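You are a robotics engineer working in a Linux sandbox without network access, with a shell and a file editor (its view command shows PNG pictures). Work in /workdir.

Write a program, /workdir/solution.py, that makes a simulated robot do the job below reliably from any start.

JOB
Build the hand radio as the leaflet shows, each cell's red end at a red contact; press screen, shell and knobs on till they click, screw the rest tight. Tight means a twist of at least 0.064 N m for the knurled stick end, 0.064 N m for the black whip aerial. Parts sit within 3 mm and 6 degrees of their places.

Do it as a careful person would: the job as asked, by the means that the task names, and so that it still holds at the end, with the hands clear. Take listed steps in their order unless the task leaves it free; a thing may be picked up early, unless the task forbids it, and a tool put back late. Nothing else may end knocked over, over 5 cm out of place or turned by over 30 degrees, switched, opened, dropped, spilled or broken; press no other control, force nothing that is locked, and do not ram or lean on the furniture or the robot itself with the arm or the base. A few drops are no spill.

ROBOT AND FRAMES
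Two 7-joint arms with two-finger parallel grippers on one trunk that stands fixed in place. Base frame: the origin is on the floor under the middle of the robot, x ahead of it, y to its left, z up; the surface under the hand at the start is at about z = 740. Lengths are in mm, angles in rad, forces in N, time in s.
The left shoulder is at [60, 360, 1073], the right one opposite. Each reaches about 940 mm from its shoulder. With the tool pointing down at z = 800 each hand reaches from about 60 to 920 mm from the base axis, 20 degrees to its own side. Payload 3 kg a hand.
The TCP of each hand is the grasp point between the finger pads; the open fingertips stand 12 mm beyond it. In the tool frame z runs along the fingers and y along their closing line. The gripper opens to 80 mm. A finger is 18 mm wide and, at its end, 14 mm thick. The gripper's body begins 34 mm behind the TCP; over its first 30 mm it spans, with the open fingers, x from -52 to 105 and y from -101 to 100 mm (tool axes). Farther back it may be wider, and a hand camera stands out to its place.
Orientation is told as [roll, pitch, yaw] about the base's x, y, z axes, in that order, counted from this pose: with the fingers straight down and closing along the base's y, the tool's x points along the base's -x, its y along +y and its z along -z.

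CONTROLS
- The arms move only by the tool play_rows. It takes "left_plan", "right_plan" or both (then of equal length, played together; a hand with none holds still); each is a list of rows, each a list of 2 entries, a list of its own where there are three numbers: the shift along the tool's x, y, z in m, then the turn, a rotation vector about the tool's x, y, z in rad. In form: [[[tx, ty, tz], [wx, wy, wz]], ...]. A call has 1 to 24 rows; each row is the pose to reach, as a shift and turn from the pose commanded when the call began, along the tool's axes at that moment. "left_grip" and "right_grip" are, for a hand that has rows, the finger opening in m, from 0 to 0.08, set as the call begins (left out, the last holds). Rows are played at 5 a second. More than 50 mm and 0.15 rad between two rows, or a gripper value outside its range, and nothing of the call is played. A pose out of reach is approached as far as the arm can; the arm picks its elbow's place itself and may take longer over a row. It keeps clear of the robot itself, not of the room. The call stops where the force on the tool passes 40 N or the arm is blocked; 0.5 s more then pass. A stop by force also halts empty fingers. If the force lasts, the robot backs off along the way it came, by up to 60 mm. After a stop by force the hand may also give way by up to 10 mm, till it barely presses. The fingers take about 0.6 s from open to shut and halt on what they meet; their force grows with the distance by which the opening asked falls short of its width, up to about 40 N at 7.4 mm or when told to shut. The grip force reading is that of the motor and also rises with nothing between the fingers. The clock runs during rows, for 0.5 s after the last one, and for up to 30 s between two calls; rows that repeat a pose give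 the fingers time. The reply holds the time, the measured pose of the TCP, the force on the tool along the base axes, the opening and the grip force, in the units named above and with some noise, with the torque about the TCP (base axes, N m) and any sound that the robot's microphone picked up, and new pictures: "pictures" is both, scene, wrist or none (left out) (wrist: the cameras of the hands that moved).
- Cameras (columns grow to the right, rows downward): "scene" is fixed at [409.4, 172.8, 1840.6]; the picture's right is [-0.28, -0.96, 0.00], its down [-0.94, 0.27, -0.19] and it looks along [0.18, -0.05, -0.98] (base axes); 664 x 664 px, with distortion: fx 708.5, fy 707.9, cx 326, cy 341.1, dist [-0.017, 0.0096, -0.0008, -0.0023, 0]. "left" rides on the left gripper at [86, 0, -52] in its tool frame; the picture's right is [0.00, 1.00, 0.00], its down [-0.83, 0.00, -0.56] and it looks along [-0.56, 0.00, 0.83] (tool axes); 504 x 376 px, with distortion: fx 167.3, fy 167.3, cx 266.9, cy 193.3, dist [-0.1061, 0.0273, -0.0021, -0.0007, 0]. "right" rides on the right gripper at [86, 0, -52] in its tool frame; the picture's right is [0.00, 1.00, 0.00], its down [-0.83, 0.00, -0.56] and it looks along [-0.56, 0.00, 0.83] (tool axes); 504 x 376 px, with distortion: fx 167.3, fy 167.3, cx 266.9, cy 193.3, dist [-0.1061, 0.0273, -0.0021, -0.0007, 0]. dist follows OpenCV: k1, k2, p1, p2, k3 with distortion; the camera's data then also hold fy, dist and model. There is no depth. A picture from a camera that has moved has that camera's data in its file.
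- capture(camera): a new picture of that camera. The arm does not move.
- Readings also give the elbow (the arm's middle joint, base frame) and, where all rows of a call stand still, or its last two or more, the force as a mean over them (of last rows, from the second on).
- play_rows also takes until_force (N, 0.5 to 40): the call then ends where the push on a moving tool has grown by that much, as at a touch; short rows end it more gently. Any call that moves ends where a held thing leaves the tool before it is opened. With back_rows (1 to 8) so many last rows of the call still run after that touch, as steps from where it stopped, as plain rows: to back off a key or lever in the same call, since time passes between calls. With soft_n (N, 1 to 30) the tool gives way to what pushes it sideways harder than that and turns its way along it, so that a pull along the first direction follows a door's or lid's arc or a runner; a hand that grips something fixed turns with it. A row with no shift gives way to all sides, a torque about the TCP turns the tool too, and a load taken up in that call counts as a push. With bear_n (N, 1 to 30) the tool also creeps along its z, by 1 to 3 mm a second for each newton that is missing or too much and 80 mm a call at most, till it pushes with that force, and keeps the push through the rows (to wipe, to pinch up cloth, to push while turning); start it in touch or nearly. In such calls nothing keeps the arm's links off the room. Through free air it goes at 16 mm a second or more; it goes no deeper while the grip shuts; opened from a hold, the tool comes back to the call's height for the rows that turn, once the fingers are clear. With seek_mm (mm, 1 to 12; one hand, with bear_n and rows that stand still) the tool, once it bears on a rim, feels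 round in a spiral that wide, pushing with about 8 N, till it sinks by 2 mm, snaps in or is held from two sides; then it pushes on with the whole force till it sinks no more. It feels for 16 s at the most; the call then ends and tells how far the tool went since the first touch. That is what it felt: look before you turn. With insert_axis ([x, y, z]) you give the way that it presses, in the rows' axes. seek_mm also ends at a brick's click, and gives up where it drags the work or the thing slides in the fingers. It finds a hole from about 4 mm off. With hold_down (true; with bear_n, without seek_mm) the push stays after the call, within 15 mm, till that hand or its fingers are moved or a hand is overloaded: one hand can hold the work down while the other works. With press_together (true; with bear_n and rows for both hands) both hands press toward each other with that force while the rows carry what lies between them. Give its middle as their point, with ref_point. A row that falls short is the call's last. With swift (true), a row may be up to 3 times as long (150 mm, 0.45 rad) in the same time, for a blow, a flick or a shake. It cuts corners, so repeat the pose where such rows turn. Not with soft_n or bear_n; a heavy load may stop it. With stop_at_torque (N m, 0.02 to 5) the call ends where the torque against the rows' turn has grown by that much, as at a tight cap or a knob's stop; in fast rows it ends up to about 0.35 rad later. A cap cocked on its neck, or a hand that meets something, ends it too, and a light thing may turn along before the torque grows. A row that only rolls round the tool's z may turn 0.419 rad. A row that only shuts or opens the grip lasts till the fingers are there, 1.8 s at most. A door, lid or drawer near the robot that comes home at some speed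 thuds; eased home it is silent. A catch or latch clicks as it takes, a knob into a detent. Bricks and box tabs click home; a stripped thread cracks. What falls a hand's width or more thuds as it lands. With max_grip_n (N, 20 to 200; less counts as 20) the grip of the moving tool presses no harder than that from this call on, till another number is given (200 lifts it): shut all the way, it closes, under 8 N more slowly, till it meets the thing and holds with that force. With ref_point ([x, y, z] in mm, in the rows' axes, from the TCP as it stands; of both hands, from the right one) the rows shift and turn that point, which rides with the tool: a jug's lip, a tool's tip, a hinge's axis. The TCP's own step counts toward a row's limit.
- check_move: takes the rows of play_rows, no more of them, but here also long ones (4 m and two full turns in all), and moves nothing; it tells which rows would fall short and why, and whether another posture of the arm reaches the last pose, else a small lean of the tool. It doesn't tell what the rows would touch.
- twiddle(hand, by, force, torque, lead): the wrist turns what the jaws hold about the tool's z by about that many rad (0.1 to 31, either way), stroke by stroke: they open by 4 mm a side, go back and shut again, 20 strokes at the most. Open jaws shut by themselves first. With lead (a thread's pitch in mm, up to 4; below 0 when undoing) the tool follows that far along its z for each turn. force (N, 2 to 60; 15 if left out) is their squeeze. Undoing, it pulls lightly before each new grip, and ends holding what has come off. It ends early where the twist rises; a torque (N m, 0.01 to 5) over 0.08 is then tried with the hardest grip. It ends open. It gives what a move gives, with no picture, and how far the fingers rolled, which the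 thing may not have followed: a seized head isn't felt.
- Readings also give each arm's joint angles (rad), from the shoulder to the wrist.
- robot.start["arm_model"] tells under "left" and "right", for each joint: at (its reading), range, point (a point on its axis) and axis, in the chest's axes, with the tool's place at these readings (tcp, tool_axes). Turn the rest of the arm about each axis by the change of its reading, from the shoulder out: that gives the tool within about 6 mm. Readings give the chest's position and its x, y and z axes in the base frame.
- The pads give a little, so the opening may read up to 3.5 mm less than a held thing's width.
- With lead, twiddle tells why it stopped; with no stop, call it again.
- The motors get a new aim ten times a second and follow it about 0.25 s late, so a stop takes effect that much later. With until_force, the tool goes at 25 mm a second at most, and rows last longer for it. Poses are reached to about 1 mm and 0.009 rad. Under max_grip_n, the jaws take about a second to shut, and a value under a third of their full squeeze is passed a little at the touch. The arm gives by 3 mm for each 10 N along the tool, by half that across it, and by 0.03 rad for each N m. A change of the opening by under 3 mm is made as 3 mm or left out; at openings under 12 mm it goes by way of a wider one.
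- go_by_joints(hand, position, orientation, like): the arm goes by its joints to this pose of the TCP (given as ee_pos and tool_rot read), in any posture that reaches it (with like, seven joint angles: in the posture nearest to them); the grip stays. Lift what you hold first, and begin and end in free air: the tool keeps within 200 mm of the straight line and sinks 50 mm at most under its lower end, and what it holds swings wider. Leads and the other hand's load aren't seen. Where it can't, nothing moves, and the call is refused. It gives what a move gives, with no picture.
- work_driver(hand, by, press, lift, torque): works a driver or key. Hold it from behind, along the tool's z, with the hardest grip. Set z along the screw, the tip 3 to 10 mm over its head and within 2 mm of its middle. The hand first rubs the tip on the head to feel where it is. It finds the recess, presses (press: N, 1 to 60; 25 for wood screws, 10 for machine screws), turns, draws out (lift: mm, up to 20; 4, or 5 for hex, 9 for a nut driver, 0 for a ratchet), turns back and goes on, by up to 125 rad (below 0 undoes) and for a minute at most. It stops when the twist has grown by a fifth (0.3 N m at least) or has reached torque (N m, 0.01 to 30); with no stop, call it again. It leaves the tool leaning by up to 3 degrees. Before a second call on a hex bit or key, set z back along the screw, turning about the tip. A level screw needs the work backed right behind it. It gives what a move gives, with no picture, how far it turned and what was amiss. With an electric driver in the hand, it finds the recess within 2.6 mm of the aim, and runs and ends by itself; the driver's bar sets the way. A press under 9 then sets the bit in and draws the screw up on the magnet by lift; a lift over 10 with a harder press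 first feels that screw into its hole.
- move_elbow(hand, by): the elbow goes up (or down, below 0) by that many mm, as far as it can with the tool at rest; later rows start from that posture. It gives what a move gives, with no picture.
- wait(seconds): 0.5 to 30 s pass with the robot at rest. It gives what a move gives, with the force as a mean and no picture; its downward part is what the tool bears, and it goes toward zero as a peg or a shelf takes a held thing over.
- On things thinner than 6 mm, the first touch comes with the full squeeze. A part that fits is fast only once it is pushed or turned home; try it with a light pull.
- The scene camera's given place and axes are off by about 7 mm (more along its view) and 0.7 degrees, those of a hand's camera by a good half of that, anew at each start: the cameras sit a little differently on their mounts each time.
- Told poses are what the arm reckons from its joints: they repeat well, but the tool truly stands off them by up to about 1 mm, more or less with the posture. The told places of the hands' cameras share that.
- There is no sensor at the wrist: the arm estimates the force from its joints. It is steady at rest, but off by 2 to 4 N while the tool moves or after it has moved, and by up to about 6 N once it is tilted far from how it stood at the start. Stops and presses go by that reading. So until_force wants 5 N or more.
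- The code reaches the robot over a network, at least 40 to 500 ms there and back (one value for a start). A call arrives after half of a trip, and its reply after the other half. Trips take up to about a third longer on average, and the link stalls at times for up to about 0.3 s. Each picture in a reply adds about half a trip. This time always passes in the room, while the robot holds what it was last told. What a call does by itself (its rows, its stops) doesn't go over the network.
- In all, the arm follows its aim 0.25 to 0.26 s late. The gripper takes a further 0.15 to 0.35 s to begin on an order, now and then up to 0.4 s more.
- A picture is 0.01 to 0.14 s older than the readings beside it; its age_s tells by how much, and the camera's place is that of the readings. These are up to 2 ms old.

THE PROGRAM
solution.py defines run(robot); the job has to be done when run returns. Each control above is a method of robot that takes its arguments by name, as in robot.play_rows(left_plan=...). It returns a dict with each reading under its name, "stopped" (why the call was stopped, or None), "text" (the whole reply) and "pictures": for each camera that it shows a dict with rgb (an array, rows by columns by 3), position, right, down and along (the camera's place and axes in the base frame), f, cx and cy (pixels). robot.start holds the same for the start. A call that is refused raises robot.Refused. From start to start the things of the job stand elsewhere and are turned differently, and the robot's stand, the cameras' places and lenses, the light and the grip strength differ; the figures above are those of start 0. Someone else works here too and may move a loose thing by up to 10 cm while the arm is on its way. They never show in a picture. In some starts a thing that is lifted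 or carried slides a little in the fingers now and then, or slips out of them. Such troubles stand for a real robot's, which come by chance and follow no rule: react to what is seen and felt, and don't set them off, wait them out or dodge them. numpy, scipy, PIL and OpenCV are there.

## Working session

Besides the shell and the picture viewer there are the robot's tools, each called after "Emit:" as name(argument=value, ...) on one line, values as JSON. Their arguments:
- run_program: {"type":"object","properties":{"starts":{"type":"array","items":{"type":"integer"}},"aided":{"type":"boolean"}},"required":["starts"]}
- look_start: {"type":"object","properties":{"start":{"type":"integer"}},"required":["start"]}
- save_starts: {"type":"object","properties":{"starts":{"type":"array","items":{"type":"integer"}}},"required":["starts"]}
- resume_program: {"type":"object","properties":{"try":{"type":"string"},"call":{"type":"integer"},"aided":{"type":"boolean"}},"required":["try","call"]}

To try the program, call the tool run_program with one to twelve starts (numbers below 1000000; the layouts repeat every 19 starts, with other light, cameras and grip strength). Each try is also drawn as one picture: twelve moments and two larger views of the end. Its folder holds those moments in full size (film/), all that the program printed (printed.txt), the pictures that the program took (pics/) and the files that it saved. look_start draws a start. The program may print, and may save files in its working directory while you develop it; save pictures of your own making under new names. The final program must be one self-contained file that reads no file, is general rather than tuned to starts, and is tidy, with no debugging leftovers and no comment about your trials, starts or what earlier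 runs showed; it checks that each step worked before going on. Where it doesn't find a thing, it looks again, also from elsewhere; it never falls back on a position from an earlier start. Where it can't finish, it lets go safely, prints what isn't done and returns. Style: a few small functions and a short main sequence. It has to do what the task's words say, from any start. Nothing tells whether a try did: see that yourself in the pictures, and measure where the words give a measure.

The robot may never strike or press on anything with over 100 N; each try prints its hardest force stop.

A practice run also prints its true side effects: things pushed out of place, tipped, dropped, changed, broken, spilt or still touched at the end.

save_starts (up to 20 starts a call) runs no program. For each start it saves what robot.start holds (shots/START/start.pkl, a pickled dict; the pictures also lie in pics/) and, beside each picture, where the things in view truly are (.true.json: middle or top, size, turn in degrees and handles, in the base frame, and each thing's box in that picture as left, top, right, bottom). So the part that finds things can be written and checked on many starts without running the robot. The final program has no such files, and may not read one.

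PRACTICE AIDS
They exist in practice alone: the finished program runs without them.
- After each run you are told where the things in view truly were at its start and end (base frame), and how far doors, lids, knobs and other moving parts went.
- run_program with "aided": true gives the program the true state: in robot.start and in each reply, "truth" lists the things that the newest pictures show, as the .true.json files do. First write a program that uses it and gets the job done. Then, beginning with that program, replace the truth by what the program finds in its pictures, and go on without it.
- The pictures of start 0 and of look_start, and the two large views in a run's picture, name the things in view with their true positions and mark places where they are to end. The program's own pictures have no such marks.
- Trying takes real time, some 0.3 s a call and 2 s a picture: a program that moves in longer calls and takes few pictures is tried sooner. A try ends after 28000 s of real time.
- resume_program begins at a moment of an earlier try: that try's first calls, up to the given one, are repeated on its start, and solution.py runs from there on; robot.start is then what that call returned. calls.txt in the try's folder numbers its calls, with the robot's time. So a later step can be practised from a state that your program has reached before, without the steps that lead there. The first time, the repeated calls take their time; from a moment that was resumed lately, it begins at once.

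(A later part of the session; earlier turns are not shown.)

```bash
cd /workdir && ls -la . src && cat src/a_geom.py src/b_kit.py
```

```text
.:
total 128
drwxr-xr-x  9 agent agent 4096 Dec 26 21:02 .
drwxr-xr-x 22 root  root  4096 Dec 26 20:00 ..
drwxr-xr-x  2 agent agent 4096 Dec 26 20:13 __pycache__
-rw-r--r--  1 agent agent 2957 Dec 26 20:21 cal0.py
-rw-r--r--  1 agent agent 5213 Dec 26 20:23 cal1.py
-rw-r--r--  1 agent agent 3809 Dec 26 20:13 devlib.py
-rw-r--r--  1 agent agent 4462 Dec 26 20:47 dims.py
-rw-r--r--  1 agent agent 1674 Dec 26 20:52 ds.py
-rw-r--r--  1 agent agent 1310 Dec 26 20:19 dv.py
-rw-r--r--  1 agent agent 1023 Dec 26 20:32 fake.py
-rw-r--r--  1 agent agent  584 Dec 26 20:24 m2.py
-rw-r--r--  1 agent agent  987 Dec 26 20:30 m3.py
-rw-r--r--  1 agent agent 1604 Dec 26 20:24 meas.py
drwxr-xr-x  2 agent agent 4096 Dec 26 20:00 pics
drwxr-xr-x 19 agent agent 4096 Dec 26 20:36 runs
drwxr-xr-x 21 agent agent 4096 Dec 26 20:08 shots
-rw-r--r--  1 agent agent 2107 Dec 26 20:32 solution.py
drwxr-xr-x  3 agent agent 4096 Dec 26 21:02 src
drwxr-xr-x  3 agent agent 4096 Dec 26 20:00 start0
-rw-r--r--  1 agent agent  773 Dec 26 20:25 t1.py
-rw-r--r--  1 agent agent 2103 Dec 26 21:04 t10.py
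-rw-r--r--  1 agent agent 1007 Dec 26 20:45 t2.py
-rw-r--r--  1 agent agent  587 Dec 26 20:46 t3.py
-rw-r--r--  1 agent agent 1671 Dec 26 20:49 t4.py
-rw-r--r--  1 agent agent 1118 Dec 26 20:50 t5.py
-rw-r--r--  1 agent agent  833 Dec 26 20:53 t6.py
-rw-r--r--  1 agent agent 1293 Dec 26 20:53 t7.py
-rw-r--r--  1 agent agent 1198 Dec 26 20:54 t8.py
-rw-r--r--  1 agent agent  628 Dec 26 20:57 t9.py
drwxr-xr-x  2 agent agent 4096 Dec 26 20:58 v

src:
total 80
drwxr-xr-x 3 agent agent  4096 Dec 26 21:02 .
drwxr-xr-x 9 agent agent  4096 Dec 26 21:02 ..
drwxr-xr-x 2 agent agent  4096 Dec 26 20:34 __pycache__
-rw-r--r-- 1 agent agent  7600 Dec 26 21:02 a_geom.py
-rw-r--r-- 1 agent agent  7117 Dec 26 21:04 b_kit.py
-rw-r--r-- 1 agent agent 21246 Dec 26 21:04 c_see.py
-rw-r--r-- 1 agent agent  9204 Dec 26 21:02 d_arm.py
-rw-r--r-- 1 agent agent 10544 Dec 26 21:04 e_plan.py
-rw-r--r-- 1 agent agent  3301 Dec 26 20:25 kin0.py
"""Builds the hand radio. Lengths are in mm, angles in rad, poses are 4 x 4 matrices."""
import itertools

import cv2
import numpy as np
from scipy.spatial import cKDTree
from scipy.spatial.transform import Rotation

cv2.setNumThreads(1)
X, Y, Z = np.eye(3)


# ---------------------------------------------------------------- geometry

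def pose(at=(0, 0, 0), turn=(0, 0, 0)):
    """A pose from a point and a rotation vector or matrix."""
    T = np.eye(4)
    turn = np.asarray(turn, float)
    T[:3, :3] = turn if turn.ndim == 2 else cv2.Rodrigues(turn)[0]
    T[:3, 3] = at
    return T


def turned(vector):
    return pose(turn=vector)


def inv(T):
    return pose(-T[:3, 3] @ T[:3, :3], T[:3, :3].T)


def apply(T, points):
    return np.asarray(points) @ T[:3, :3].T + T[:3, 3]


def rotvec(T):
    return Rotation.from_matrix(T[:3, :3]).as_rotvec()


def norm(v):
    return np.sqrt(np.sum(np.square(v), -1))


def cross(a, b):
    a, b = np.asarray(a), np.asarray(b)
    return a[..., [1, 2, 0]] * b[..., [2, 0, 1]] - a[..., [2, 0, 1]] * b[..., [1, 2, 0]]


def unit(v):
    return v / (norm(v)[..., None] + 1e-12)


def swing(a, b):
    """The shortest turn that takes direction a to direction b."""
    axis = cross(a, b)
    return turned(unit(axis if norm(axis) > 1e-9 else cross(a, [.6, .8, .01]))
                  * np.arctan2(norm(axis), np.dot(a, b)))


def nudged(T, step):
    """T shifted by step[:3] and turned about its own origin by step[3:], in the outer axes."""
    return pose(T[:3, 3] + step[:3], turned(step[3:])[:3, :3] @ T[:3, :3])


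def lean(T):
    """How far a pose's z stands off the vertical."""
    return np.arccos(min(1, abs(T[2, 2])))


def spread(a, b, gap):
    """Evenly spaced points between a and b."""
    n = max(1, int(round(norm(b - a) / gap)))
    return a + np.outer((np.arange(n) + .5) / n, b - a)


class Solid:
    """An upright convex prism or frustum."""

    def __init__(self, outline, z0, z1, colour, taper=1.):
        outline = np.array(outline, float)
        middle, n = outline.mean(0), len(outline)
        self.low = np.c_[outline, np.full(n, z0)]
        self.high = np.c_[middle + (outline - middle) * taper, np.full(n, z1)]
        sides = unit(cross(np.roll(self.low, -1, 0) - self.low, self.high - self.low))
        self.normals = np.r_[sides, [-Z, Z]]
        self.offsets = np.r_[np.sum(sides * self.low, 1), -z0, z1]
        self.colour = colour

    def edges(self, gap):
        """Rows of point, direction, the normals of both faces, and whether the edge is sharp."""
        n = len(self.low)
        for i in range(n):
            side, before = self.normals[i], self.normals[i - 1 if i else n - 1]
            for a, b, other in ((self.low[i], self.low[(i + 1) % n], -Z),
                                (self.high[i], self.high[(i + 1) % n], Z),
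                                (self.low[i], self.high[i], before)):
                for p in spread(a, b, gap):
                    yield np.r_[p, unit(b - a), side, other, side @ other < .8]

    def skin(self, gap):
        """Rows of point and normal, all over the surface."""
        n = len(self.low)
        for i in range(n):
            j = (i + 1) % n
            for t in spread(np.zeros(1), np.ones(1), gap / norm(self.low[j] - self.low[i])):
                for p in spread(self.low[i] * (1 - t) + self.low[j] * t,
                                self.high[i] * (1 - t) + self.high[j] * t, gap):
                    yield np.r_[p, self.normals[i]]
        for ring, normal in ((self.low, -Z), (self.high, Z)):
            lo, hi = ring.min(0), ring.max(0)
            for x, y in itertools.product(*(spread(lo[[k]], hi[[k]], gap)[:, 0] for k in (0, 1))):
                if self.holds(np.array([x, y, lo[2]]), .01):
                    yield np.r_[x, y, lo[2], normal]

    def holds(self, points, margin=0.):
        return np.all(points @ self.normals.T < self.offsets + margin, -1)


def box(sx, sy, z0, z1, colour, x=0., y=0., corner=0.):
    signs = np.array([(1, 1), (-1, 1), (-1, -1), (1, -1)])
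    half = np.array([sx, sy]) / 2 - corner
    arcs = np.linspace(0, np.pi / 2, 4) if corner else [0.]
    return Solid([(x, y) + s * half + corner * np.array([np.cos(a + k * np.pi / 2), np.sin(a + k * np.pi / 2)])
                  for k, s in enumerate(signs) for a in arcs], z0, z1, colour)


def rod(diameter, z0, z1, colour, x=0., y=0., taper=1.):
    n = 20 if diameter > 10 else 12
    a = np.arange(n) * 2 * np.pi / n
    radius = diameter / (1 + np.cos(np.pi / n))
    return Solid(np.c_[x + radius * np.cos(a), y + radius * np.sin(a)], z0, z1, colour, taper)


class Shape:
    """A thing made of solids, with sample points on its edges (or only the top ones) and its surface."""

    def __init__(self, *solids, gap=2.5, tops=False):
        self.solids = solids
        self.normals = np.vstack([s.normals for s in solids])
        self.offsets = np.concatenate([s.offsets for s in solids])
        self.firsts = np.cumsum([0] + [len(s.offsets) for s in solids[:-1]])
        edge = np.array([(*e, k) for k, s in enumerate(solids) for e in s.edges(gap) if not tops or e[11] > .99])
        self.palette = np.array([s.colour for s in solids])
        self.edge = edge[self.depth(edge[:, :3] + .02 * edge[:, 6:9] + .1 * edge[:, 9:12] * (not tops)) > 0]
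        rim = self.edge[:, :3] - .6 * self.edge[:, 6:9] + .05 * self.edge[:, 9:12]
        self.edge = np.c_[self.edge, (self.depth(rim) < 0) & (np.abs(self.edge[:, 11]) > .99)]
        for s in solids:
            same = s.holds(rim) & (self.palette[self.edge[:, 13].astype(int)] == s.colour) & (self.edge[:, 14] > 0)
            self.edge, rim = self.edge[~same], rim[~same]
        skin, colours = map(np.array, zip(*((p, s.colour) for s in solids for p in s.skin(1.6 * gap))))
        bare = self.depth(skin[:, :3] + .05 * skin[:, 3:]) > 0
        self.skin, self.colours = skin[bare], colours[bare]
        self.corners = np.vstack([np.r_[s.low, s.high] for s in solids])
        self.middle = (self.corners.min(0) + self.corners.max(0)) / 2
        self.size = np.ptp(self.corners, axis=0).max()
        dots = np.r_[self.edge[:, :3], self.skin[:, :3]]
        self.dots = dots[np.unique(np.round(dots / gap), axis=0, return_index=True)[1]]

    def depth(self, points):
        """About how far each point lies outside the shape; below 0 inside."""
        return np.maximum.reduceat(points @ self.normals.T - self.offsets, self.firsts, -1).min(-1)

    def hides(self, points, eye):
        """Whether the shape stands between each point and the eye."""
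        rate = (eye - points) @ self.normals.T
        t = (self.offsets - .15 - points @ self.normals.T) / np.where(np.abs(rate) < 1e-9, 1e-9, rate)
        return np.any(np.maximum.reduceat(np.where(rate < 0, t, 0), self.firsts, 1).clip(0)
                      < np.minimum.reduceat(np.where(rate > -1e-9, t, 1), self.firsts, 1).clip(max=1), 1)

    def outline(self, T, eye):
        """The edge points in view from the eye, the outward direction across the edge, and the colour inside."""
        local, e = apply(inv(T), eye), self.edge
        side, cap = (np.sum((local - e[:, :3]) * e[:, k:k + 3], 1) > 0 for k in (6, 9))
        cap &= e[:, 14] == 0
        e = np.c_[e, side ^ cap][np.where(e[:, 12] > 0, side | cap, side ^ cap)]
        e = e[~self.hides(e[:, :3], local)]
        across = unit(cross(local - e[:, :3], e[:, 3:6]))
        across *= np.sign(np.sum(across * (e[:, 6:9] + e[:, 9:12] * e[:, 15:]), 1))[:, None]
        return apply(T, e[:, :3]), across @ T[:3, :3].T, self.palette[e[:, 13].astype(int)]
from a_geom import *  # DEV


# ---------------------------------------------------------------- the kit
# Seats are told in the tray's frame: its origin is on the mat under the middle of the lower shell,
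# x runs from the cells to the aerial, y to the left.

class Kind:
    """A sort of part: its shape, whose first solid is gripped, how it may rest and how it is symmetric."""

    def __init__(self, name, shape, fold, rests, lifts=(0,)):
        self.name, self.shape, self.fold, self.lifts = name, shape, fold, lifts
        colour = max(sorted(set(shape.colours)), key=list(shape.colours).count)
        self.telltale = None if colour in ("steel", "khaki") else colour
        self.twins = [turned(Z * 2 * np.pi * k / fold) for k in range(fold)]
        self.rests = [swing(unit(np.array(up, float)), Z) for up in rests]

    def apart(self, A, B):
        """About how far two poses of such a part lie from each other."""
        middle, turn = self.shape.middle, A[:3, :3].T @ B[:3, :3]
        cosine = max(np.sum(turn * twin[:3, :3]) - 1 for twin in self.twins) / 2
        return norm(apply(A, middle) - apply(B, middle)) + np.arccos(np.clip(cosine, -1, 1)) * self.shape.size / 2


def gimbal(colour):
    return Kind(colour + " gimbal", Shape(
        box(43.6, 43.6, 0, 25, colour), rod(38, 25, 31.3, colour), rod(31, 31.3, 31.4, "any"),
        rod(6.5, 31.4, 38.4, "any"), rod(4, 38.4, 47.4, "steel"), gap=3), 4, [Z, X])


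ROUND = 24
CELL = Kind("cell", Shape(rod(18, 0, 56.4, "teal"), rod(18, 56.4, 64, "red"), rod(14.5, -.1, 0, "any"),
                          rod(8, 64, 64.6, "any")), ROUND, [X])
SENDER = Kind("sender", Shape(box(15.6, 35.6, 0, 23.6, "steel"), rod(8, 23.6, 31.6, "brass"),
                              rod(5.8, 31.6, 40.4, "brass")), 2, [Z, X, Y, (.94, 0, -.34)])
SPEAKER = Kind("speaker", Shape(rod(17.8, 0, 17.5, "black"), rod(18, 15, 17.6, "steel")), ROUND, [Z, X, -Z])
BOARD = Kind("board", Shape(box(14, 30, 1.4, 10.4, "any", x=13), box(62, 42, 0, 1.4, "green", corner=2.5),
                            box(6, 17.5, 1.4, 9.6, "black", x=-10)), 1, [Z], lifts=(0, 7))
SCREEN = Kind("screen", Shape(box(27.6, 39.6, 15, 24, "black"), box(14, 26, 0, 15, "black"),
                              box(23, 35, 24, 24.1, "mint")), 2, [Z, X, Y, (.9, 0, .43), (0, .9, .43), -Z])
POT = Kind("pot", Shape(box(17.8, 21.8, 0, 21.6, "khaki"), rod(8.4, 21.6, 23.5, "steel"), rod(6, 23.5, 37, "steel"),
                        rod(6, 37, 42, "steel", taper=.4)), 2, [Z, X, Y])
RED_GIMBAL, BLUE_GIMBAL = gimbal("red"), gimbal("blue")
SHELL = Kind("upper shell", Shape(
    box(19.4, 12, 23.6, 40, "white", x=20.8), box(120.3, 176.3, 0, 23.6, "white", corner=9),
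    box(29, 41, 23.6, 23.7, "any", x=-9), rod(13, 23.6, 23.7, "any", x=45),
    *(rod(d, 23.6, 23.7, "any", x, i * y) for d, x, y in ((39, 0, 50), (9, 42, 58)) for i in (1, -1)), gap=4), 1, [Z])
KNOB = Kind("knob", Shape(rod(20, 0, 14.4, "orange"), rod(6, -.1, 0, "bore"), gap=2), ROUND, [Z, X, -Z])
STICK = Kind("stick end", Shape(rod(11.6, 0, 17.4, "steel"), rod(4.4, -.1, 0, "bore"), gap=1.6), ROUND, [X, Z, -Z])
AERIAL = Kind("aerial", Shape(rod(12.6, 50, 68, "black"), rod(10.4, 7, 50, "black", taper=1.21), rod(10, 0, 7, "any"),
                              rod(12.6, 68, 82.6, "black", taper=.74)), ROUND, [Z, X])

STOCK = [SHELL, RED_GIMBAL, BLUE_GIMBAL, BOARD, CELL, CELL, KNOB, KNOB, SCREEN, AERIAL, SPEAKER,
         SENDER, POT, POT, STICK, STICK]

MAT = box(280, 780, -9, 0, "mat")
TABLE_Z = -9
LEAFLET = Shape(box(2, 420, 0, 297, "white"), gap=15)
LEAFLET_AT = pose((170, 0, TABLE_Z), Y * .47)
POCKETS = [(0, 50, 22.4, 22.4, 10.4, 12.6), (0, -50, 22.4, 22.4, 10.4, 12.6), (42, 58, 9.4, 11.4, 7.4, 11.6),
           (42, -58, 9.4, 11.4, 7.4, 11.6), (45, 0, 8.4, 18.4, 7.4, 12.5)]
SIGNS = list(itertools.product((1, -1), repeat=2))
BRACKETS = [box(*size, 4, top, "mark", x + i * (hx + 2.4 - size[0] / 2), y + j * (hy + 2.4 - size[1] / 2))
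            for x, y, hx, hy, arm, top in POCKETS for i, j in SIGNS for size in ((arm, 2.4), (2.4, arm))]
GUARDS = [box(2.4, 6, 4, 16.5, "mark", -44 + i * 10.65, j * y) for i, j in SIGNS for y in (24.5, 72.5)]
POSTS = [rod(6.7, 4, 8.5, "mark", 1.5 + i * 25.5, i * 14) for i in (1, -1)] + [rod(22.7, 4, 10.7, "mark", x=-43)]
MARKS = Shape(*BRACKETS, *GUARDS, *POSTS, tops=True)
TRAY = Shape(*MARKS.solids, box(120, 176, 0, 4, "grey", corner=8),
             *(box(3, 170, 4, 11.4, "grey", x=i * 58.5) for i in (1, -1)),
             *(box(114, 3, 4, 11.4, "grey", y=i * 86.5) for i in (1, -1)),
             *(box(12, 2.4, 4, 20, "grey", -44, i * y) for i in (1, -1) for y in (14.3, 82.7)),
             *(box(3, 10, 4, 16, "grey", x, i * y) for i in (1, -1) for x, y in ((55.5, 30), (-55.5, 59))),
             *(box(10, 3, 4, 16, "grey", 0, i * 83.5) for i in (1, -1)))
HOLDERS = Shape(*(box(4, 6, 0, 11, "wood", x + i * 11.5, 305 + j * 25) for x in (-61, -106) for i, j in SIGNS),
                *(rod(3, 0, 9, "black", -110, y) for y in (-172, -214)),
                *(box(8, 40, 0, 6, "wood", x=i * 64.5) for i in (1, -1)),
                *(box(30, 8, 0, 6, "wood", y=i * 92.5) for i in (1, -1)))


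class Part:
    """One part, where it was last seen."""

    def __init__(self, kind, T, score):
        self.kind, self.T, self.score, self.seated = kind, T, score, False

    def overlaps(self, other):
        return np.mean(other.kind.shape.depth(apply(inv(other.T) @ self.T, self.kind.shape.dots)) < 1) > .15

    @property
    def middle(self):
        return apply(self.T, self.kind.shape.middle)


class Bench:
    """What stands on the table."""

    def __init__(self, tray):
        self.tray, self.leaflet, self.parts, self.unknown = tray, tray @ LEAFLET_AT, [], 0

    def ground(self, points, margin=0.):
        """The height of the mat or the table under each point."""
        p = np.abs(apply(inv(self.tray), points)[..., :2])
        return self.tray[2, 3] + np.where(np.all(p < MAT.low[0, :2] + margin, -1), 0, TABLE_Z)

    def hover(self, shape, T, shifts=np.zeros(3)):
        """How far a thing, at each of the shifts, is above the ground under it."""
        points = apply(T, shape.dots)
        low = points[np.argsort(points[:, 2])[:np.sum(points[:, 2] < points[:, 2].min() - TABLE_Z)]]
        points = low[::len(low) // 60 + 1] + shifts[..., None, :]
        return np.min(points[..., 2] - self.ground(points, -1), -1)

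    def room(self, points):
        """The distance of each point from the leaflet, and from the ground and what may yet stand on it."""
        p = apply(inv(self.leaflet), points)
        sheet = np.maximum(-p[..., 0] - 1, np.maximum(np.abs(p[..., 1]) - 210, p[..., 2] - 297))
        return np.minimum(points[..., 2] - self.ground(points, 1.5) - self.unknown, sheet - 4)

    def things(self, but=None):
        """The shapes and poses of all that stands up from the mat and the table."""
        return [(TRAY, self.tray), (HOLDERS, self.tray)] + [(p.kind.shape, p.T) for p in self.parts if p is not but]

    def cloud(self, but=None):
        return np.vstack([apply(T, shape.dots) for shape, T in self.things(but)])
```

```bash
cd /workdir && cat src/c_see.py
```

```text
from b_kit import *  # DEV


# ---------------------------------------------------------------- pictures

DOWN = np.diag([-1., 1, -1, 1])
BOX_POINTS = np.array([p for p in itertools.product((-1, 1), (-1, 0, 1), (-1, 1))])


def hand_boxes(opening, stroke=0.):
    """Middles and half sizes of the hand's boxes in the tool's frame; first the fingers, which open by a stroke."""
    a, b = opening / 2, (opening + stroke) / 2
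    boxes = np.array([(-9, 9, a, b + 14, -9, 12), (-9, 9, -b - 14, -a, -9, 12),
                      (-11, 11, a + 3, b + 26, -34, -9), (-11, 11, -b - 26, -a - 3, -34, -9),
                      (-32, 32, -101, 101, -100, -34), (-52, 52, -101, 101, -160, -43),
                      (72, 96, -16, 16, -70, -47), (50, 112, -16, 16, -110, -64)], float)
    return (boxes[:, ::2] + boxes[:, 1::2]) / 2, (boxes[:, 1::2] - boxes[:, ::2]) / 2


def camera_pose(picture):
    axes = np.transpose([picture["right"], picture["down"], picture["along"]])
    return pose(picture["position"], Rotation.from_matrix(axes).as_matrix())


def lookup(image, pixels):
    """The image's values at any array of pixel positions."""
    flat = pixels.reshape(-1, 2).astype(np.float32)
    rows = np.pad(flat, ((0, 256 - len(flat) % 256), (0, 0))).reshape(-1, 256, 2)
    values = cv2.remap(image, rows, None, cv2.INTER_LINEAR).reshape(-1, *image.shape[2:])
    return values[:len(flat)].reshape(pixels.shape[:-1] + image.shape[2:])


# Ranges of log(red / green), log(blue / green) and log(brightness).
COLOURS = {
    "teal": (-2, -.55, -.2, .1, 0, 9), "red": (.6, 3, -.33, .3, 0, 9), "orange": (.48, 1.3, -1.3, -.45, 0, 9),
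    "green": (-1.2, -.33, -.9, -.25, 0, 9), "blue": (-1, -.1, .45, 2, 0, 9), "brass": (.12, .5, -2, -.6, 0, 9),
    "mint": (-.26, -.1, -.28, -.08, 4.1, 9), "white": (-.08, .08, -.13, .05, 4.9, 9),
    "black": (-.4, .3, -.4, .35, 0, 3.8), "steel": (-.4, .25, -.45, .3, 3.8, 9), "khaki": (0, .3, -.7, -.15, 3.6, 9)}


class View:
    """A picture, with the pose of its camera and of the hand that carries it."""

    def __init__(self, picture, camera, tool=None, opening=80.):
        self.picture, self.camera, self.tool = picture, camera, tool
        self.image = cv2.GaussianBlur(picture["rgb"].astype(np.float32), (0, 0), .6)
        self.maps = {}
        self.free = np.zeros(self.image.shape[:2], np.uint8)
        self.free[3:-3 if tool is None else 318, 3:-3] = 1
        if tool is not None:
            for middle, half in list(zip(*hand_boxes(opening)))[:4]:
                self.cover(self.free, apply(tool, middle + half * BOX_POINTS))

    @property
    def eye(self):
        return self.camera[:3, 3]

    def project(self, points):
        c, p = (points - self.eye) @ self.camera[:3, :3], self.picture
        x, y = (np.clip(c[..., k] / np.maximum(c[..., 2], 1e-3), -3, 3) for k in (0, 1))
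        k1, k2, p1, p2, k3 = p["dist"]
        r = x * x + y * y
        g = 1 + r * (k1 + r * (k2 + r * k3))
        return np.stack([p["f"] * (x * g + 2 * p1 * x * y + p2 * (r + 2 * x * x)) + p["cx"],
                         p["fy"] * (y * g + p1 * (r + 2 * y * y) + 2 * p2 * x * y) + p["cy"]], -1)

    def cover(self, mask, points):
        """Clears from a mask the pixels of the convex thing that these points span, and a rim around."""
        points = points[(points - self.eye) @ self.camera[:3, 2] > .4 * norm(points - self.eye)]
        if len(points):
            hull = cv2.convexHull(np.rint(self.project(points)).astype(np.int32))
            cv2.polylines(cv2.fillConvexPoly(mask, hull, 0), [hull], True, 0, 4)

    def shows(self, points):
        return lookup(self.free, self.project(points)) > 0

    def colours(self, points):
        return lookup(self.image, self.project(points))

    def likeness(self, colour):
        """For each pixel, 0 to 255: how well it fits the colour's name."""
        if colour not in self.maps:
            r, g, b = cv2.split(cv2.log(self.image + 10))
            low, high = np.reshape(COLOURS[colour], (3, 2)).T.tolist()
            miss = sum(np.square((v - v.clip(lo, hi)) / soft)
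                       for v, lo, hi, soft in zip((r - g, b - g, (r + g + b) / 3), low, high, (.08, .08, .25)))
            self.maps[colour] = (255 / (1 + miss) ** 2).astype(np.uint8)
        return self.maps[colour]

    def slopes(self):
        """For each of eight directions and each pixel, 0 to 255: how clearly an edge runs across it there."""
        if "slopes" not in self.maps:
            gx, gy = (cv2.Sobel(self.image, -1, k, 1 - k, scale=1 / 8) for k in (1, 0))
            xx, xy, yy = (cv2.transform(a * b, np.ones((1, 3))) for a, b in ((gx, gx), (gx, gy), (gy, gy)))
            contrast = np.sqrt((xx + yy) / (cv2.transform(self.image, np.ones((1, 3)) / 3) + 10)) / 1.2
            clear = np.clip(contrast * 1.6 - .3, 0, 1) * (contrast > .7 * cv2.dilate(contrast, None)) * self.free
            angle = np.arctan2(2 * xy, xx - yy)
            self.maps["slopes"] = np.array([cv2.blur(cv2.dilate(
                (255 * clear * np.clip(2.2 * np.cos(angle - k * np.pi / 4) - 1.05, 0, 1)).astype(np.uint8),
                None), (3, 3)) for k in range(8)])
        return self.maps["slopes"]

    def edges(self, points, across, colours, reach):
        """Seeks an edge near each point: how far it lies across (px), the mm per pixel, and how clear it is."""
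        pixels = self.project(points)
        along = unit(self.project(points + .3 * cross(unit(points - self.eye), across)) - pixels)
        way = (self.project(points + .3 * across) - pixels) / .3
        way -= along * np.sum(way * along, 1)[:, None]
        k = np.arange(-int(2 * reach) - 2, int(2 * reach) + 3) / 2
        line = pixels[:, None] + k[:, None] * unit(way)[:, None]
        profile = sum(lookup(self.image, line + s * along[:, None]) for s in (-1, 0, 1)) / 3
        step = profile[:, 2:] - profile[:, :-2]
        step = np.where(colours[:, None] == "mark", np.maximum(0, -step.sum(2)) / 1.7, norm(step))
        a, b, c = step[:, :-2], step[:, 1:-1], step[:, 2:]
        contrast = b / (np.sqrt(profile[:, 2:-2].mean(2) + 10) * 1.2) * ((b >= a) & (b > c))
        hue = np.ones_like(contrast)
        for colour in set(colours) & set(COLOURS):
            inside = (line[:, 2:-2] - 1.8 * unit(way)[:, None])[colours == colour]
            hue[colours == colour] = .3 + .7 * lookup(self.likeness(colour), inside) / 255
        merit = np.minimum(contrast, 1 + .2 * contrast) * hue * np.exp(-(k[2:-2] / reach) ** 2)
        i = np.arange(len(b)), merit.argmax(1)
        offset = k[2:-2][i[1]] + np.clip(.25 * (a - c)[i] / np.minimum((a - 2 * b + c)[i], -1e-6), -.25, .25)
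        return offset, 1 / (norm(way) + 1e-6), np.clip(contrast[i] * 1.6 - .3, 0, 1) * hue[i]


# ---------------------------------------------------------------- fitting shapes to pictures

ANY_WAY = np.array([20, 20, 20, .5, .5, .5])
ON_LEVEL = np.array([20, 20, .15, 1e-5, 1e-5, .5])


def unhidden(view, points, others):
    """Which points the view shows with none of the other things, given as shape and pose, before them."""
    seen = view.shows(points)
    for shape, T in others:
        seen &= ~shape.hides(apply(inv(T), points), apply(inv(T), view.eye))
    return seen


def sightings(view, shape, T, reach, others=()):
    """The shape's edges as found in a view: points, directions across (px per mm), offsets (px), weights."""
    points, across, colours = shape.outline(T, view.eye)
    seen = unhidden(view, points, others)
    offset, scale, weight = view.edges(points[seen], across[seen], colours[seen], reach)
    return points[seen], across[seen] / scale[:, None], offset, weight


def robust_step(J, offset, weight, width, give, strayed):
    """The step that explains most offsets; `give` is how far each unknown may stray from its first guess."""
    step = np.zeros(J.shape[1])
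    for _ in range(4):
        w = weight / (1 + ((offset - J @ step) / width) ** 2) ** 2
        step = np.linalg.solve((J.T * w) @ J + np.diag(give ** -2.), (J.T * w) @ offset - strayed / give ** 2)
    return step


def fit(shape, T, views, give=ANY_WAY, reaches=(3, 2, 2, 1.5, 1.2, 1.2), others=()):
    """The pose near T at which the shape's edges lie on those in the views, and the share that does."""
    strayed, pivot = np.zeros(6), shape.middle
    for reach in reaches:
        found = [sightings(view, shape, T, reach, others) for view in views]
        points, across, offset, weight = map(np.concatenate, zip(*found))
        J = np.c_[across, cross(points - apply(T, pivot), across)]
        step = robust_step(J, offset, weight, reach * .7, give, strayed)
        strayed += step
        T = nudged(T @ pose(pivot), step) @ pose(-pivot)
    return T, np.sum(weight * np.exp(-((offset - J @ step) / .8) ** 2)) / (len(weight) + 5)


def plan_view(view, T, half, gap):
    """The colours of the plane z = 0 of T as seen from above, and where the view shows it."""
    x, y = np.meshgrid(*(np.arange(-h, h + gap / 2, gap) for h in half), indexing="ij")
    points = apply(T, np.stack([x, y, 0 * x], -1))
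    return view.colours(points), view.shows(points)


def find_mat(views, height):
    """A first guess at the tray's frame, from the blue mat on the table; None if no mat shows."""
    level, best = pose((600, 0, height - TABLE_Z)), (1500, None)
    for turn in np.arange(-.5, .51, .025):
        frame, votes = level @ turned(Z * turn), 0
        for view in views:
            rgb, seen = plan_view(view, frame, (400, 700), 5)
            blueness = np.log((rgb[..., 2] + 5) / (rgb[..., 0] + 5))
            votes = votes + seen * ((blueness > .25) - 1. * (blueness < -.15))
        sums = cv2.boxFilter(np.clip(votes, -1, 1), -1, (157, 57), normalize=False)
        i, j = np.unravel_index(sums.argmax(), sums.shape)
        if sums.max() > best[0]:
            best = sums.max(), frame @ pose((i * 5 - 400, j * 5 - 700, 0))
    return best[1]


def spot_marks(view, tray):
    """How well, and how far shifted in the tray's plane, a view shows the white marks of the tray."""
    x, y = np.meshgrid(np.arange(-58., 59), np.arange(-86., 87), indexing="ij")
    marks = np.any([s.holds(np.stack([x, y, 0 * x + 10], -1), .3) for s in BRACKETS], 0)
    rgb, seen = plan_view(view, tray @ pose(Z * 9.5), (88, 116), 1)
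    grey = np.log(rgb.min(2) + 10)
    grey = np.clip(grey - cv2.GaussianBlur(grey, (0, 0), 4), -.4, .4) * seen
    likeness = cv2.matchTemplate(grey, cv2.GaussianBlur(marks.astype(np.float32), (0, 0), 1), cv2.TM_CCOEFF_NORMED)
    return likeness.max(), np.subtract(np.unravel_index(likeness.argmax(), likeness.shape), 30)


def calibrate(views, tray):
    """From views of the empty tray: its pose, the camera's true mount on the hand, and the share of edges met."""
    mount, trials = inv(views[0].tool) @ views[0].camera, []
    for rise, turn in itertools.product((-8, -4, 0, 4, 8), (-.03, 0, .03)):
        guess = tray @ pose(Z * rise, Z * turn)
        likeness, shifts = zip(*(spot_marks(view, guess) for view in views))
        trials.append((sum(likeness), guess, rise, shifts))
    _, guess, rise, shifts = max(trials, key=lambda trial: trial[0])
    rows = [np.c_[-guess[:3, :3].T @ view.camera[:3, :3], np.eye(3)[:, :2]] for view in views]
    step = robust_step(np.vstack(rows), np.c_[shifts, [rise] * len(views)].ravel(), 1, 10,
                       np.array([5, 5, 5, 50, 50.]), 0)
    tray, mount, strayed = guess @ pose((*step[3:], -rise)), mount @ pose(step[:3]), np.zeros(12)
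    give = np.array([20, 20, 2, 1e-5, 1e-5, .1, 8, 8, 8, .02, .02, .02])
    for reach in (3, 3, 2.5, 2, 2, 1.5, 1.2, 1.2):
        rows = []
        for view in views:
            view.camera = view.tool @ mount
            points, across, offset, weight = sightings(view, MARKS, tray, reach)
            R = view.camera[:3, :3]
            rows.append(np.c_[across, cross(points - tray[:3, 3], across),
                              -across @ R, -cross(points - view.eye, across) @ R, offset, weight])
        J, offset, weight = np.split(np.vstack(rows), [12, 13], 1)
        step = robust_step(J, offset[:, 0], weight[:, 0], reach * .7, give, strayed)
        strayed += step
        tray, mount = nudged(tray, step[:6]), mount @ pose(step[6:9], step[9:])
    return tray, mount, np.mean(weight * np.exp(-(offset / .8) ** 2))


# ---------------------------------------------------------------- finding parts

def facing(shape, T, view):
    """The surface points of known colour that face a view, and their colours."""
    skin, eye = shape.skin, apply(inv(T), view.eye)
    seen = (np.sum(unit(eye - skin[:, :3]) * skin[:, 3:], 1) > .2) & np.isin(shape.colours, list(COLOURS))
    seen[seen] = ~shape.hides(skin[seen, :3], eye)
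    return apply(T, skin[seen, :3]), shape.colours[seen]


def hue_share(shape, T, views, others=()):
    """The share of the shape's surface that shows the right colour."""
    shares = []
    for view in views:
        points, colours = facing(shape, T, view)
        seen = unhidden(view, points, others)
        for colour in set(colours):
            shares += list(lookup(view.likeness(colour), view.project(points[seen & (colours == colour)])) / 255)
    return np.sum(shares) / (len(shares) + 1)


def best_shift(shape, T, views, shifts):
    """Which of the shifts best lays the shape on the edges and colours in the views, and how well."""
    edge, hue = 0, 0
    for view in views:
        height, width = view.free.shape
        middle = apply(T, shape.middle)
        slide = np.rint(view.project(middle + shifts) - view.project(middle)).astype(int) @ [1, width]
        points, across, _ = (rows[::len(rows) // 50 + 1] for rows in shape.outline(T, view.eye))
        skin, colours = (rows[::len(rows) // 25 + 1] for rows in facing(shape, T, view))
        pixels = view.project(np.r_[points, points + cross(unit(points - view.eye), across), skin])
        index, n = np.rint(pixels).astype(int).clip(0, [width - 1, height - 1]) @ [1, width], len(points)
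        du, dv = (pixels[n:2 * n] - pixels[:n]).T
        layer = np.rint(np.arctan2(du, -dv) * 8 / np.pi).astype(int) % 8
        edge += view.slopes().take((index[:n] + layer * height * width)[:, None] + slide, mode="clip").mean(0)
        hue += sum(view.likeness(colour).take(index[2 * n:][colours == colour, None] + slide, mode="clip").sum(0)
                   for colour in set(colours)) / (len(colours) + 1)
    score = edge * (hue / len(views) + 60) / len(views) / 255 / 315
    return score.max(), pose(shifts[score.argmax()]) @ T


def postures(kind, spot, bench):
    """Every way in which a part may rest at a spot: level, or leaning on the edge of the mat."""
    local, leans = apply(inv(bench.tray), spot), [np.eye(4)]
    outside = np.abs(local[:2]) - MAT.low[0, :2]
    for k in (0, 1):
        if abs(outside[k]) < kind.shape.size / 2 + 8 and outside[1 - k] < 15:
            axis = cross(Z, bench.tray[:3, k]) * np.sign(local[k])
            leans += [turned(axis * angle) for angle in (.17, .34, .6) if np.sin(angle) * kind.shape.size < 19]
    count = 36 if kind.shape.size > 40 else 24
    for rest, lean in itertools.product(kind.rests, leans):
        for k in range(-(-count // kind.fold) if abs(rest[2, 2]) > .99 else count):
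            yield pose(spot) @ lean @ turned(Z * 2 * np.pi * k / count) @ rest @ pose(-kind.shape.middle)


def levelled(kind, T):
    """The nearest pose in which the part would rest on level ground, and by how much that turns it."""
    up = max((rest[2, :3] @ twin[:3, :3] for rest in kind.rests for twin in kind.twins), key=lambda u: u @ T[2, :3])
    if kind.fold == ROUND and abs(up[2]) < .1:
        up = unit(T[2, :3] * [1, 1, 0])
    turn = rotvec(swing(T[:3, :3] @ up, Z))
    return nudged(T @ pose(kind.shape.middle), np.r_[0, 0, 0, turn]) @ pose(-kind.shape.middle), norm(turn)


def judge(kind, T, views, bench, others=()):
    """Fits a resting part from a first guess, level if it can be; gives how sure the fit is, and the pose."""
    fits = [(*fit(kind.shape, T, views, others=others), .85)]
    for guess in T, fits[0][0]:
        level, turn = levelled(kind, guess)
        if turn < .15:
            drop = min((bench.hover(kind.shape, level) - lift for lift in kind.lifts), key=abs)
            fits.append((*fit(kind.shape, pose(-Z * drop) @ level, views, ON_LEVEL, others=others), 1))
    T, share, trust = max(fits, key=lambda f: f[1] * f[2])
    afloat = min(abs(bench.hover(kind.shape, T) - lift) for lift in kind.lifts)
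    return share * trust * (.25 + .75 * hue_share(kind.shape, T, views, others)) / (1 + (afloat / 5) ** 2), T


def disc(radius, count=8):
    steps = np.linspace(-radius, radius, 2 * count + 1)
    return np.array([(x, y, 0) for x in steps for y in steps if np.hypot(x, y) < radius * 1.05])


def match(kind, spot, views, bench, but=None):
    """The best fit of a kind of part that rests near a spot: how sure it is, and the pose."""
    spot = np.r_[spot[:2], bench.ground(spot) + 10]
    others = [(shape, T) for shape, T in bench.things(but) if norm(apply(T, shape.middle) - spot) < 60 + shape.size / 2]
    around = spot + BOX_POINTS * [kind.shape.size / 3, kind.shape.size / 3, 6]
    views = sorted((v for v in views if unhidden(v, around, others).mean() > .6), key=lambda v: norm(v.eye - spot))[:3]
    grid, guesses, picked = disc(9 + kind.shape.size / 8), [], []
    for T, lift in itertools.product(postures(kind, spot, bench) if views else (), kind.lifts):
        shifts = grid + np.outer(lift - bench.hover(kind.shape, T, grid), Z)
        guesses.append(best_shift(kind.shape, T, views, shifts))
    guesses.sort(key=lambda guess: -guess[0])
    for score, T in guesses:
        if len(picked) < 6 and score > .7 * guesses[0][0] and all(kind.apart(T, P) > 3 for P in picked):
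            picked.append(T)
    return max((judge(kind, T, views, bench, others) for T in picked), key=lambda f: f[0], default=(0, pose(spot)))


class Survey:
    """Where on the table some views show things that are not known yet."""

    def __init__(self, views, bench, but=None):
        x, y = np.meshgrid(np.arange(-420., 330, 4), np.arange(-640., 640, 4), indexing="ij")
        self.points = apply(bench.tray, np.stack([x, y, 0 * x], -1))
        self.points[..., 2] = bench.ground(self.points) + 9
        self.open, self.layers = bench.room(self.points) > -bench.unknown, []
        border = np.vstack([spread(a, b, 20) for a, b in zip(MAT.low, np.roll(MAT.low, -1, 0))])
        border = apply(bench.tray, border[:, None] + [0, 0, 4.5] + BOX_POINTS * [1, 1, 4.5])
        for view in views:
            distance, busy = norm(self.points - view.eye), view.slopes().max(0)
            near = distance < 420
            for a, b in zip(border, np.roll(border, -1, 0)):
                view.cover(busy, np.r_[a, b])
            self.layers.append((view, view.free.copy(), busy, near, view.project(self.points[near]),
                                (200 / distance[near]) ** 2))
        for shape, T in bench.things(but) + [(LEAFLET, bench.leaflet)]:
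            self.explain(shape, T)

    def explain(self, shape, T):
        """Leaves a known thing out from now on."""
        for points in [np.r_[s.low, s.high] for s in shape.solids] if shape is HOLDERS else [shape.dots]:
            for view, free, *_ in self.layers:
                view.cover(free, apply(T, points))

    def spot(self, kind, tried):
        """The likeliest place for a kind of part, away from those tried; None if there is none."""
        sums, weights = np.zeros(self.open.shape), np.full(self.open.shape, .2)
        for view, free, busy, near, pixels, weight in self.layers:
            image = cv2.GaussianBlur((view.likeness(kind.telltale) if kind.telltale else busy) * free, (0, 0), 2)
            weight = weight * (lookup(free, pixels) > 0)
            sums[near] += weight * np.log1p(lookup(image, pixels) / 20)
            weights[near] += weight
        evidence = cv2.GaussianBlur(np.expm1(sums / weights) * self.open, (0, 0), kind.shape.size / 18)
        for spot in tried:
            evidence[norm(self.points - spot) < 12 + kind.shape.size / 4] = 0
        if evidence.max() > (.5 if kind.telltale else 1.5):
            return self.points.reshape(-1, 3)[evidence.argmax()]


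def find_leaflet(views, bench):
    guesses = [best_shift(LEAFLET, nudged(bench.leaflet, np.r_[0, 0, 0, 0, 0, turn]), views, disc(40, 16))
               for turn in np.arange(-.08, .09, .02)]
    return fit(LEAFLET, max(guesses, key=lambda guess: guess[0])[1], views, np.array([9, 9, .1, 1e-5, .02, .03]))[0]


def drift(view, anchors, others):
    """By how much a view shows things, given as shape and pose, shifted from where they are known to be."""
    shift = np.zeros(3)
    for reach in (2.5, 2, 1.5, 1.2):
        moved = [(shape, pose(shift) @ T) for shape, T in anchors]
        found = [sightings(view, shape, T, reach, others + moved[:k] + moved[k + 1:])
                 for k, (shape, T) in enumerate(moved)]
        _, across, offset, weight = map(np.concatenate, zip(*found))
        shift += robust_step(across, offset, weight, reach * .7, np.array([2, 2, .15]), shift)
    return shift, np.sum(weight * np.exp(-(offset / .8) ** 2)) / (len(weight) + 5)
```

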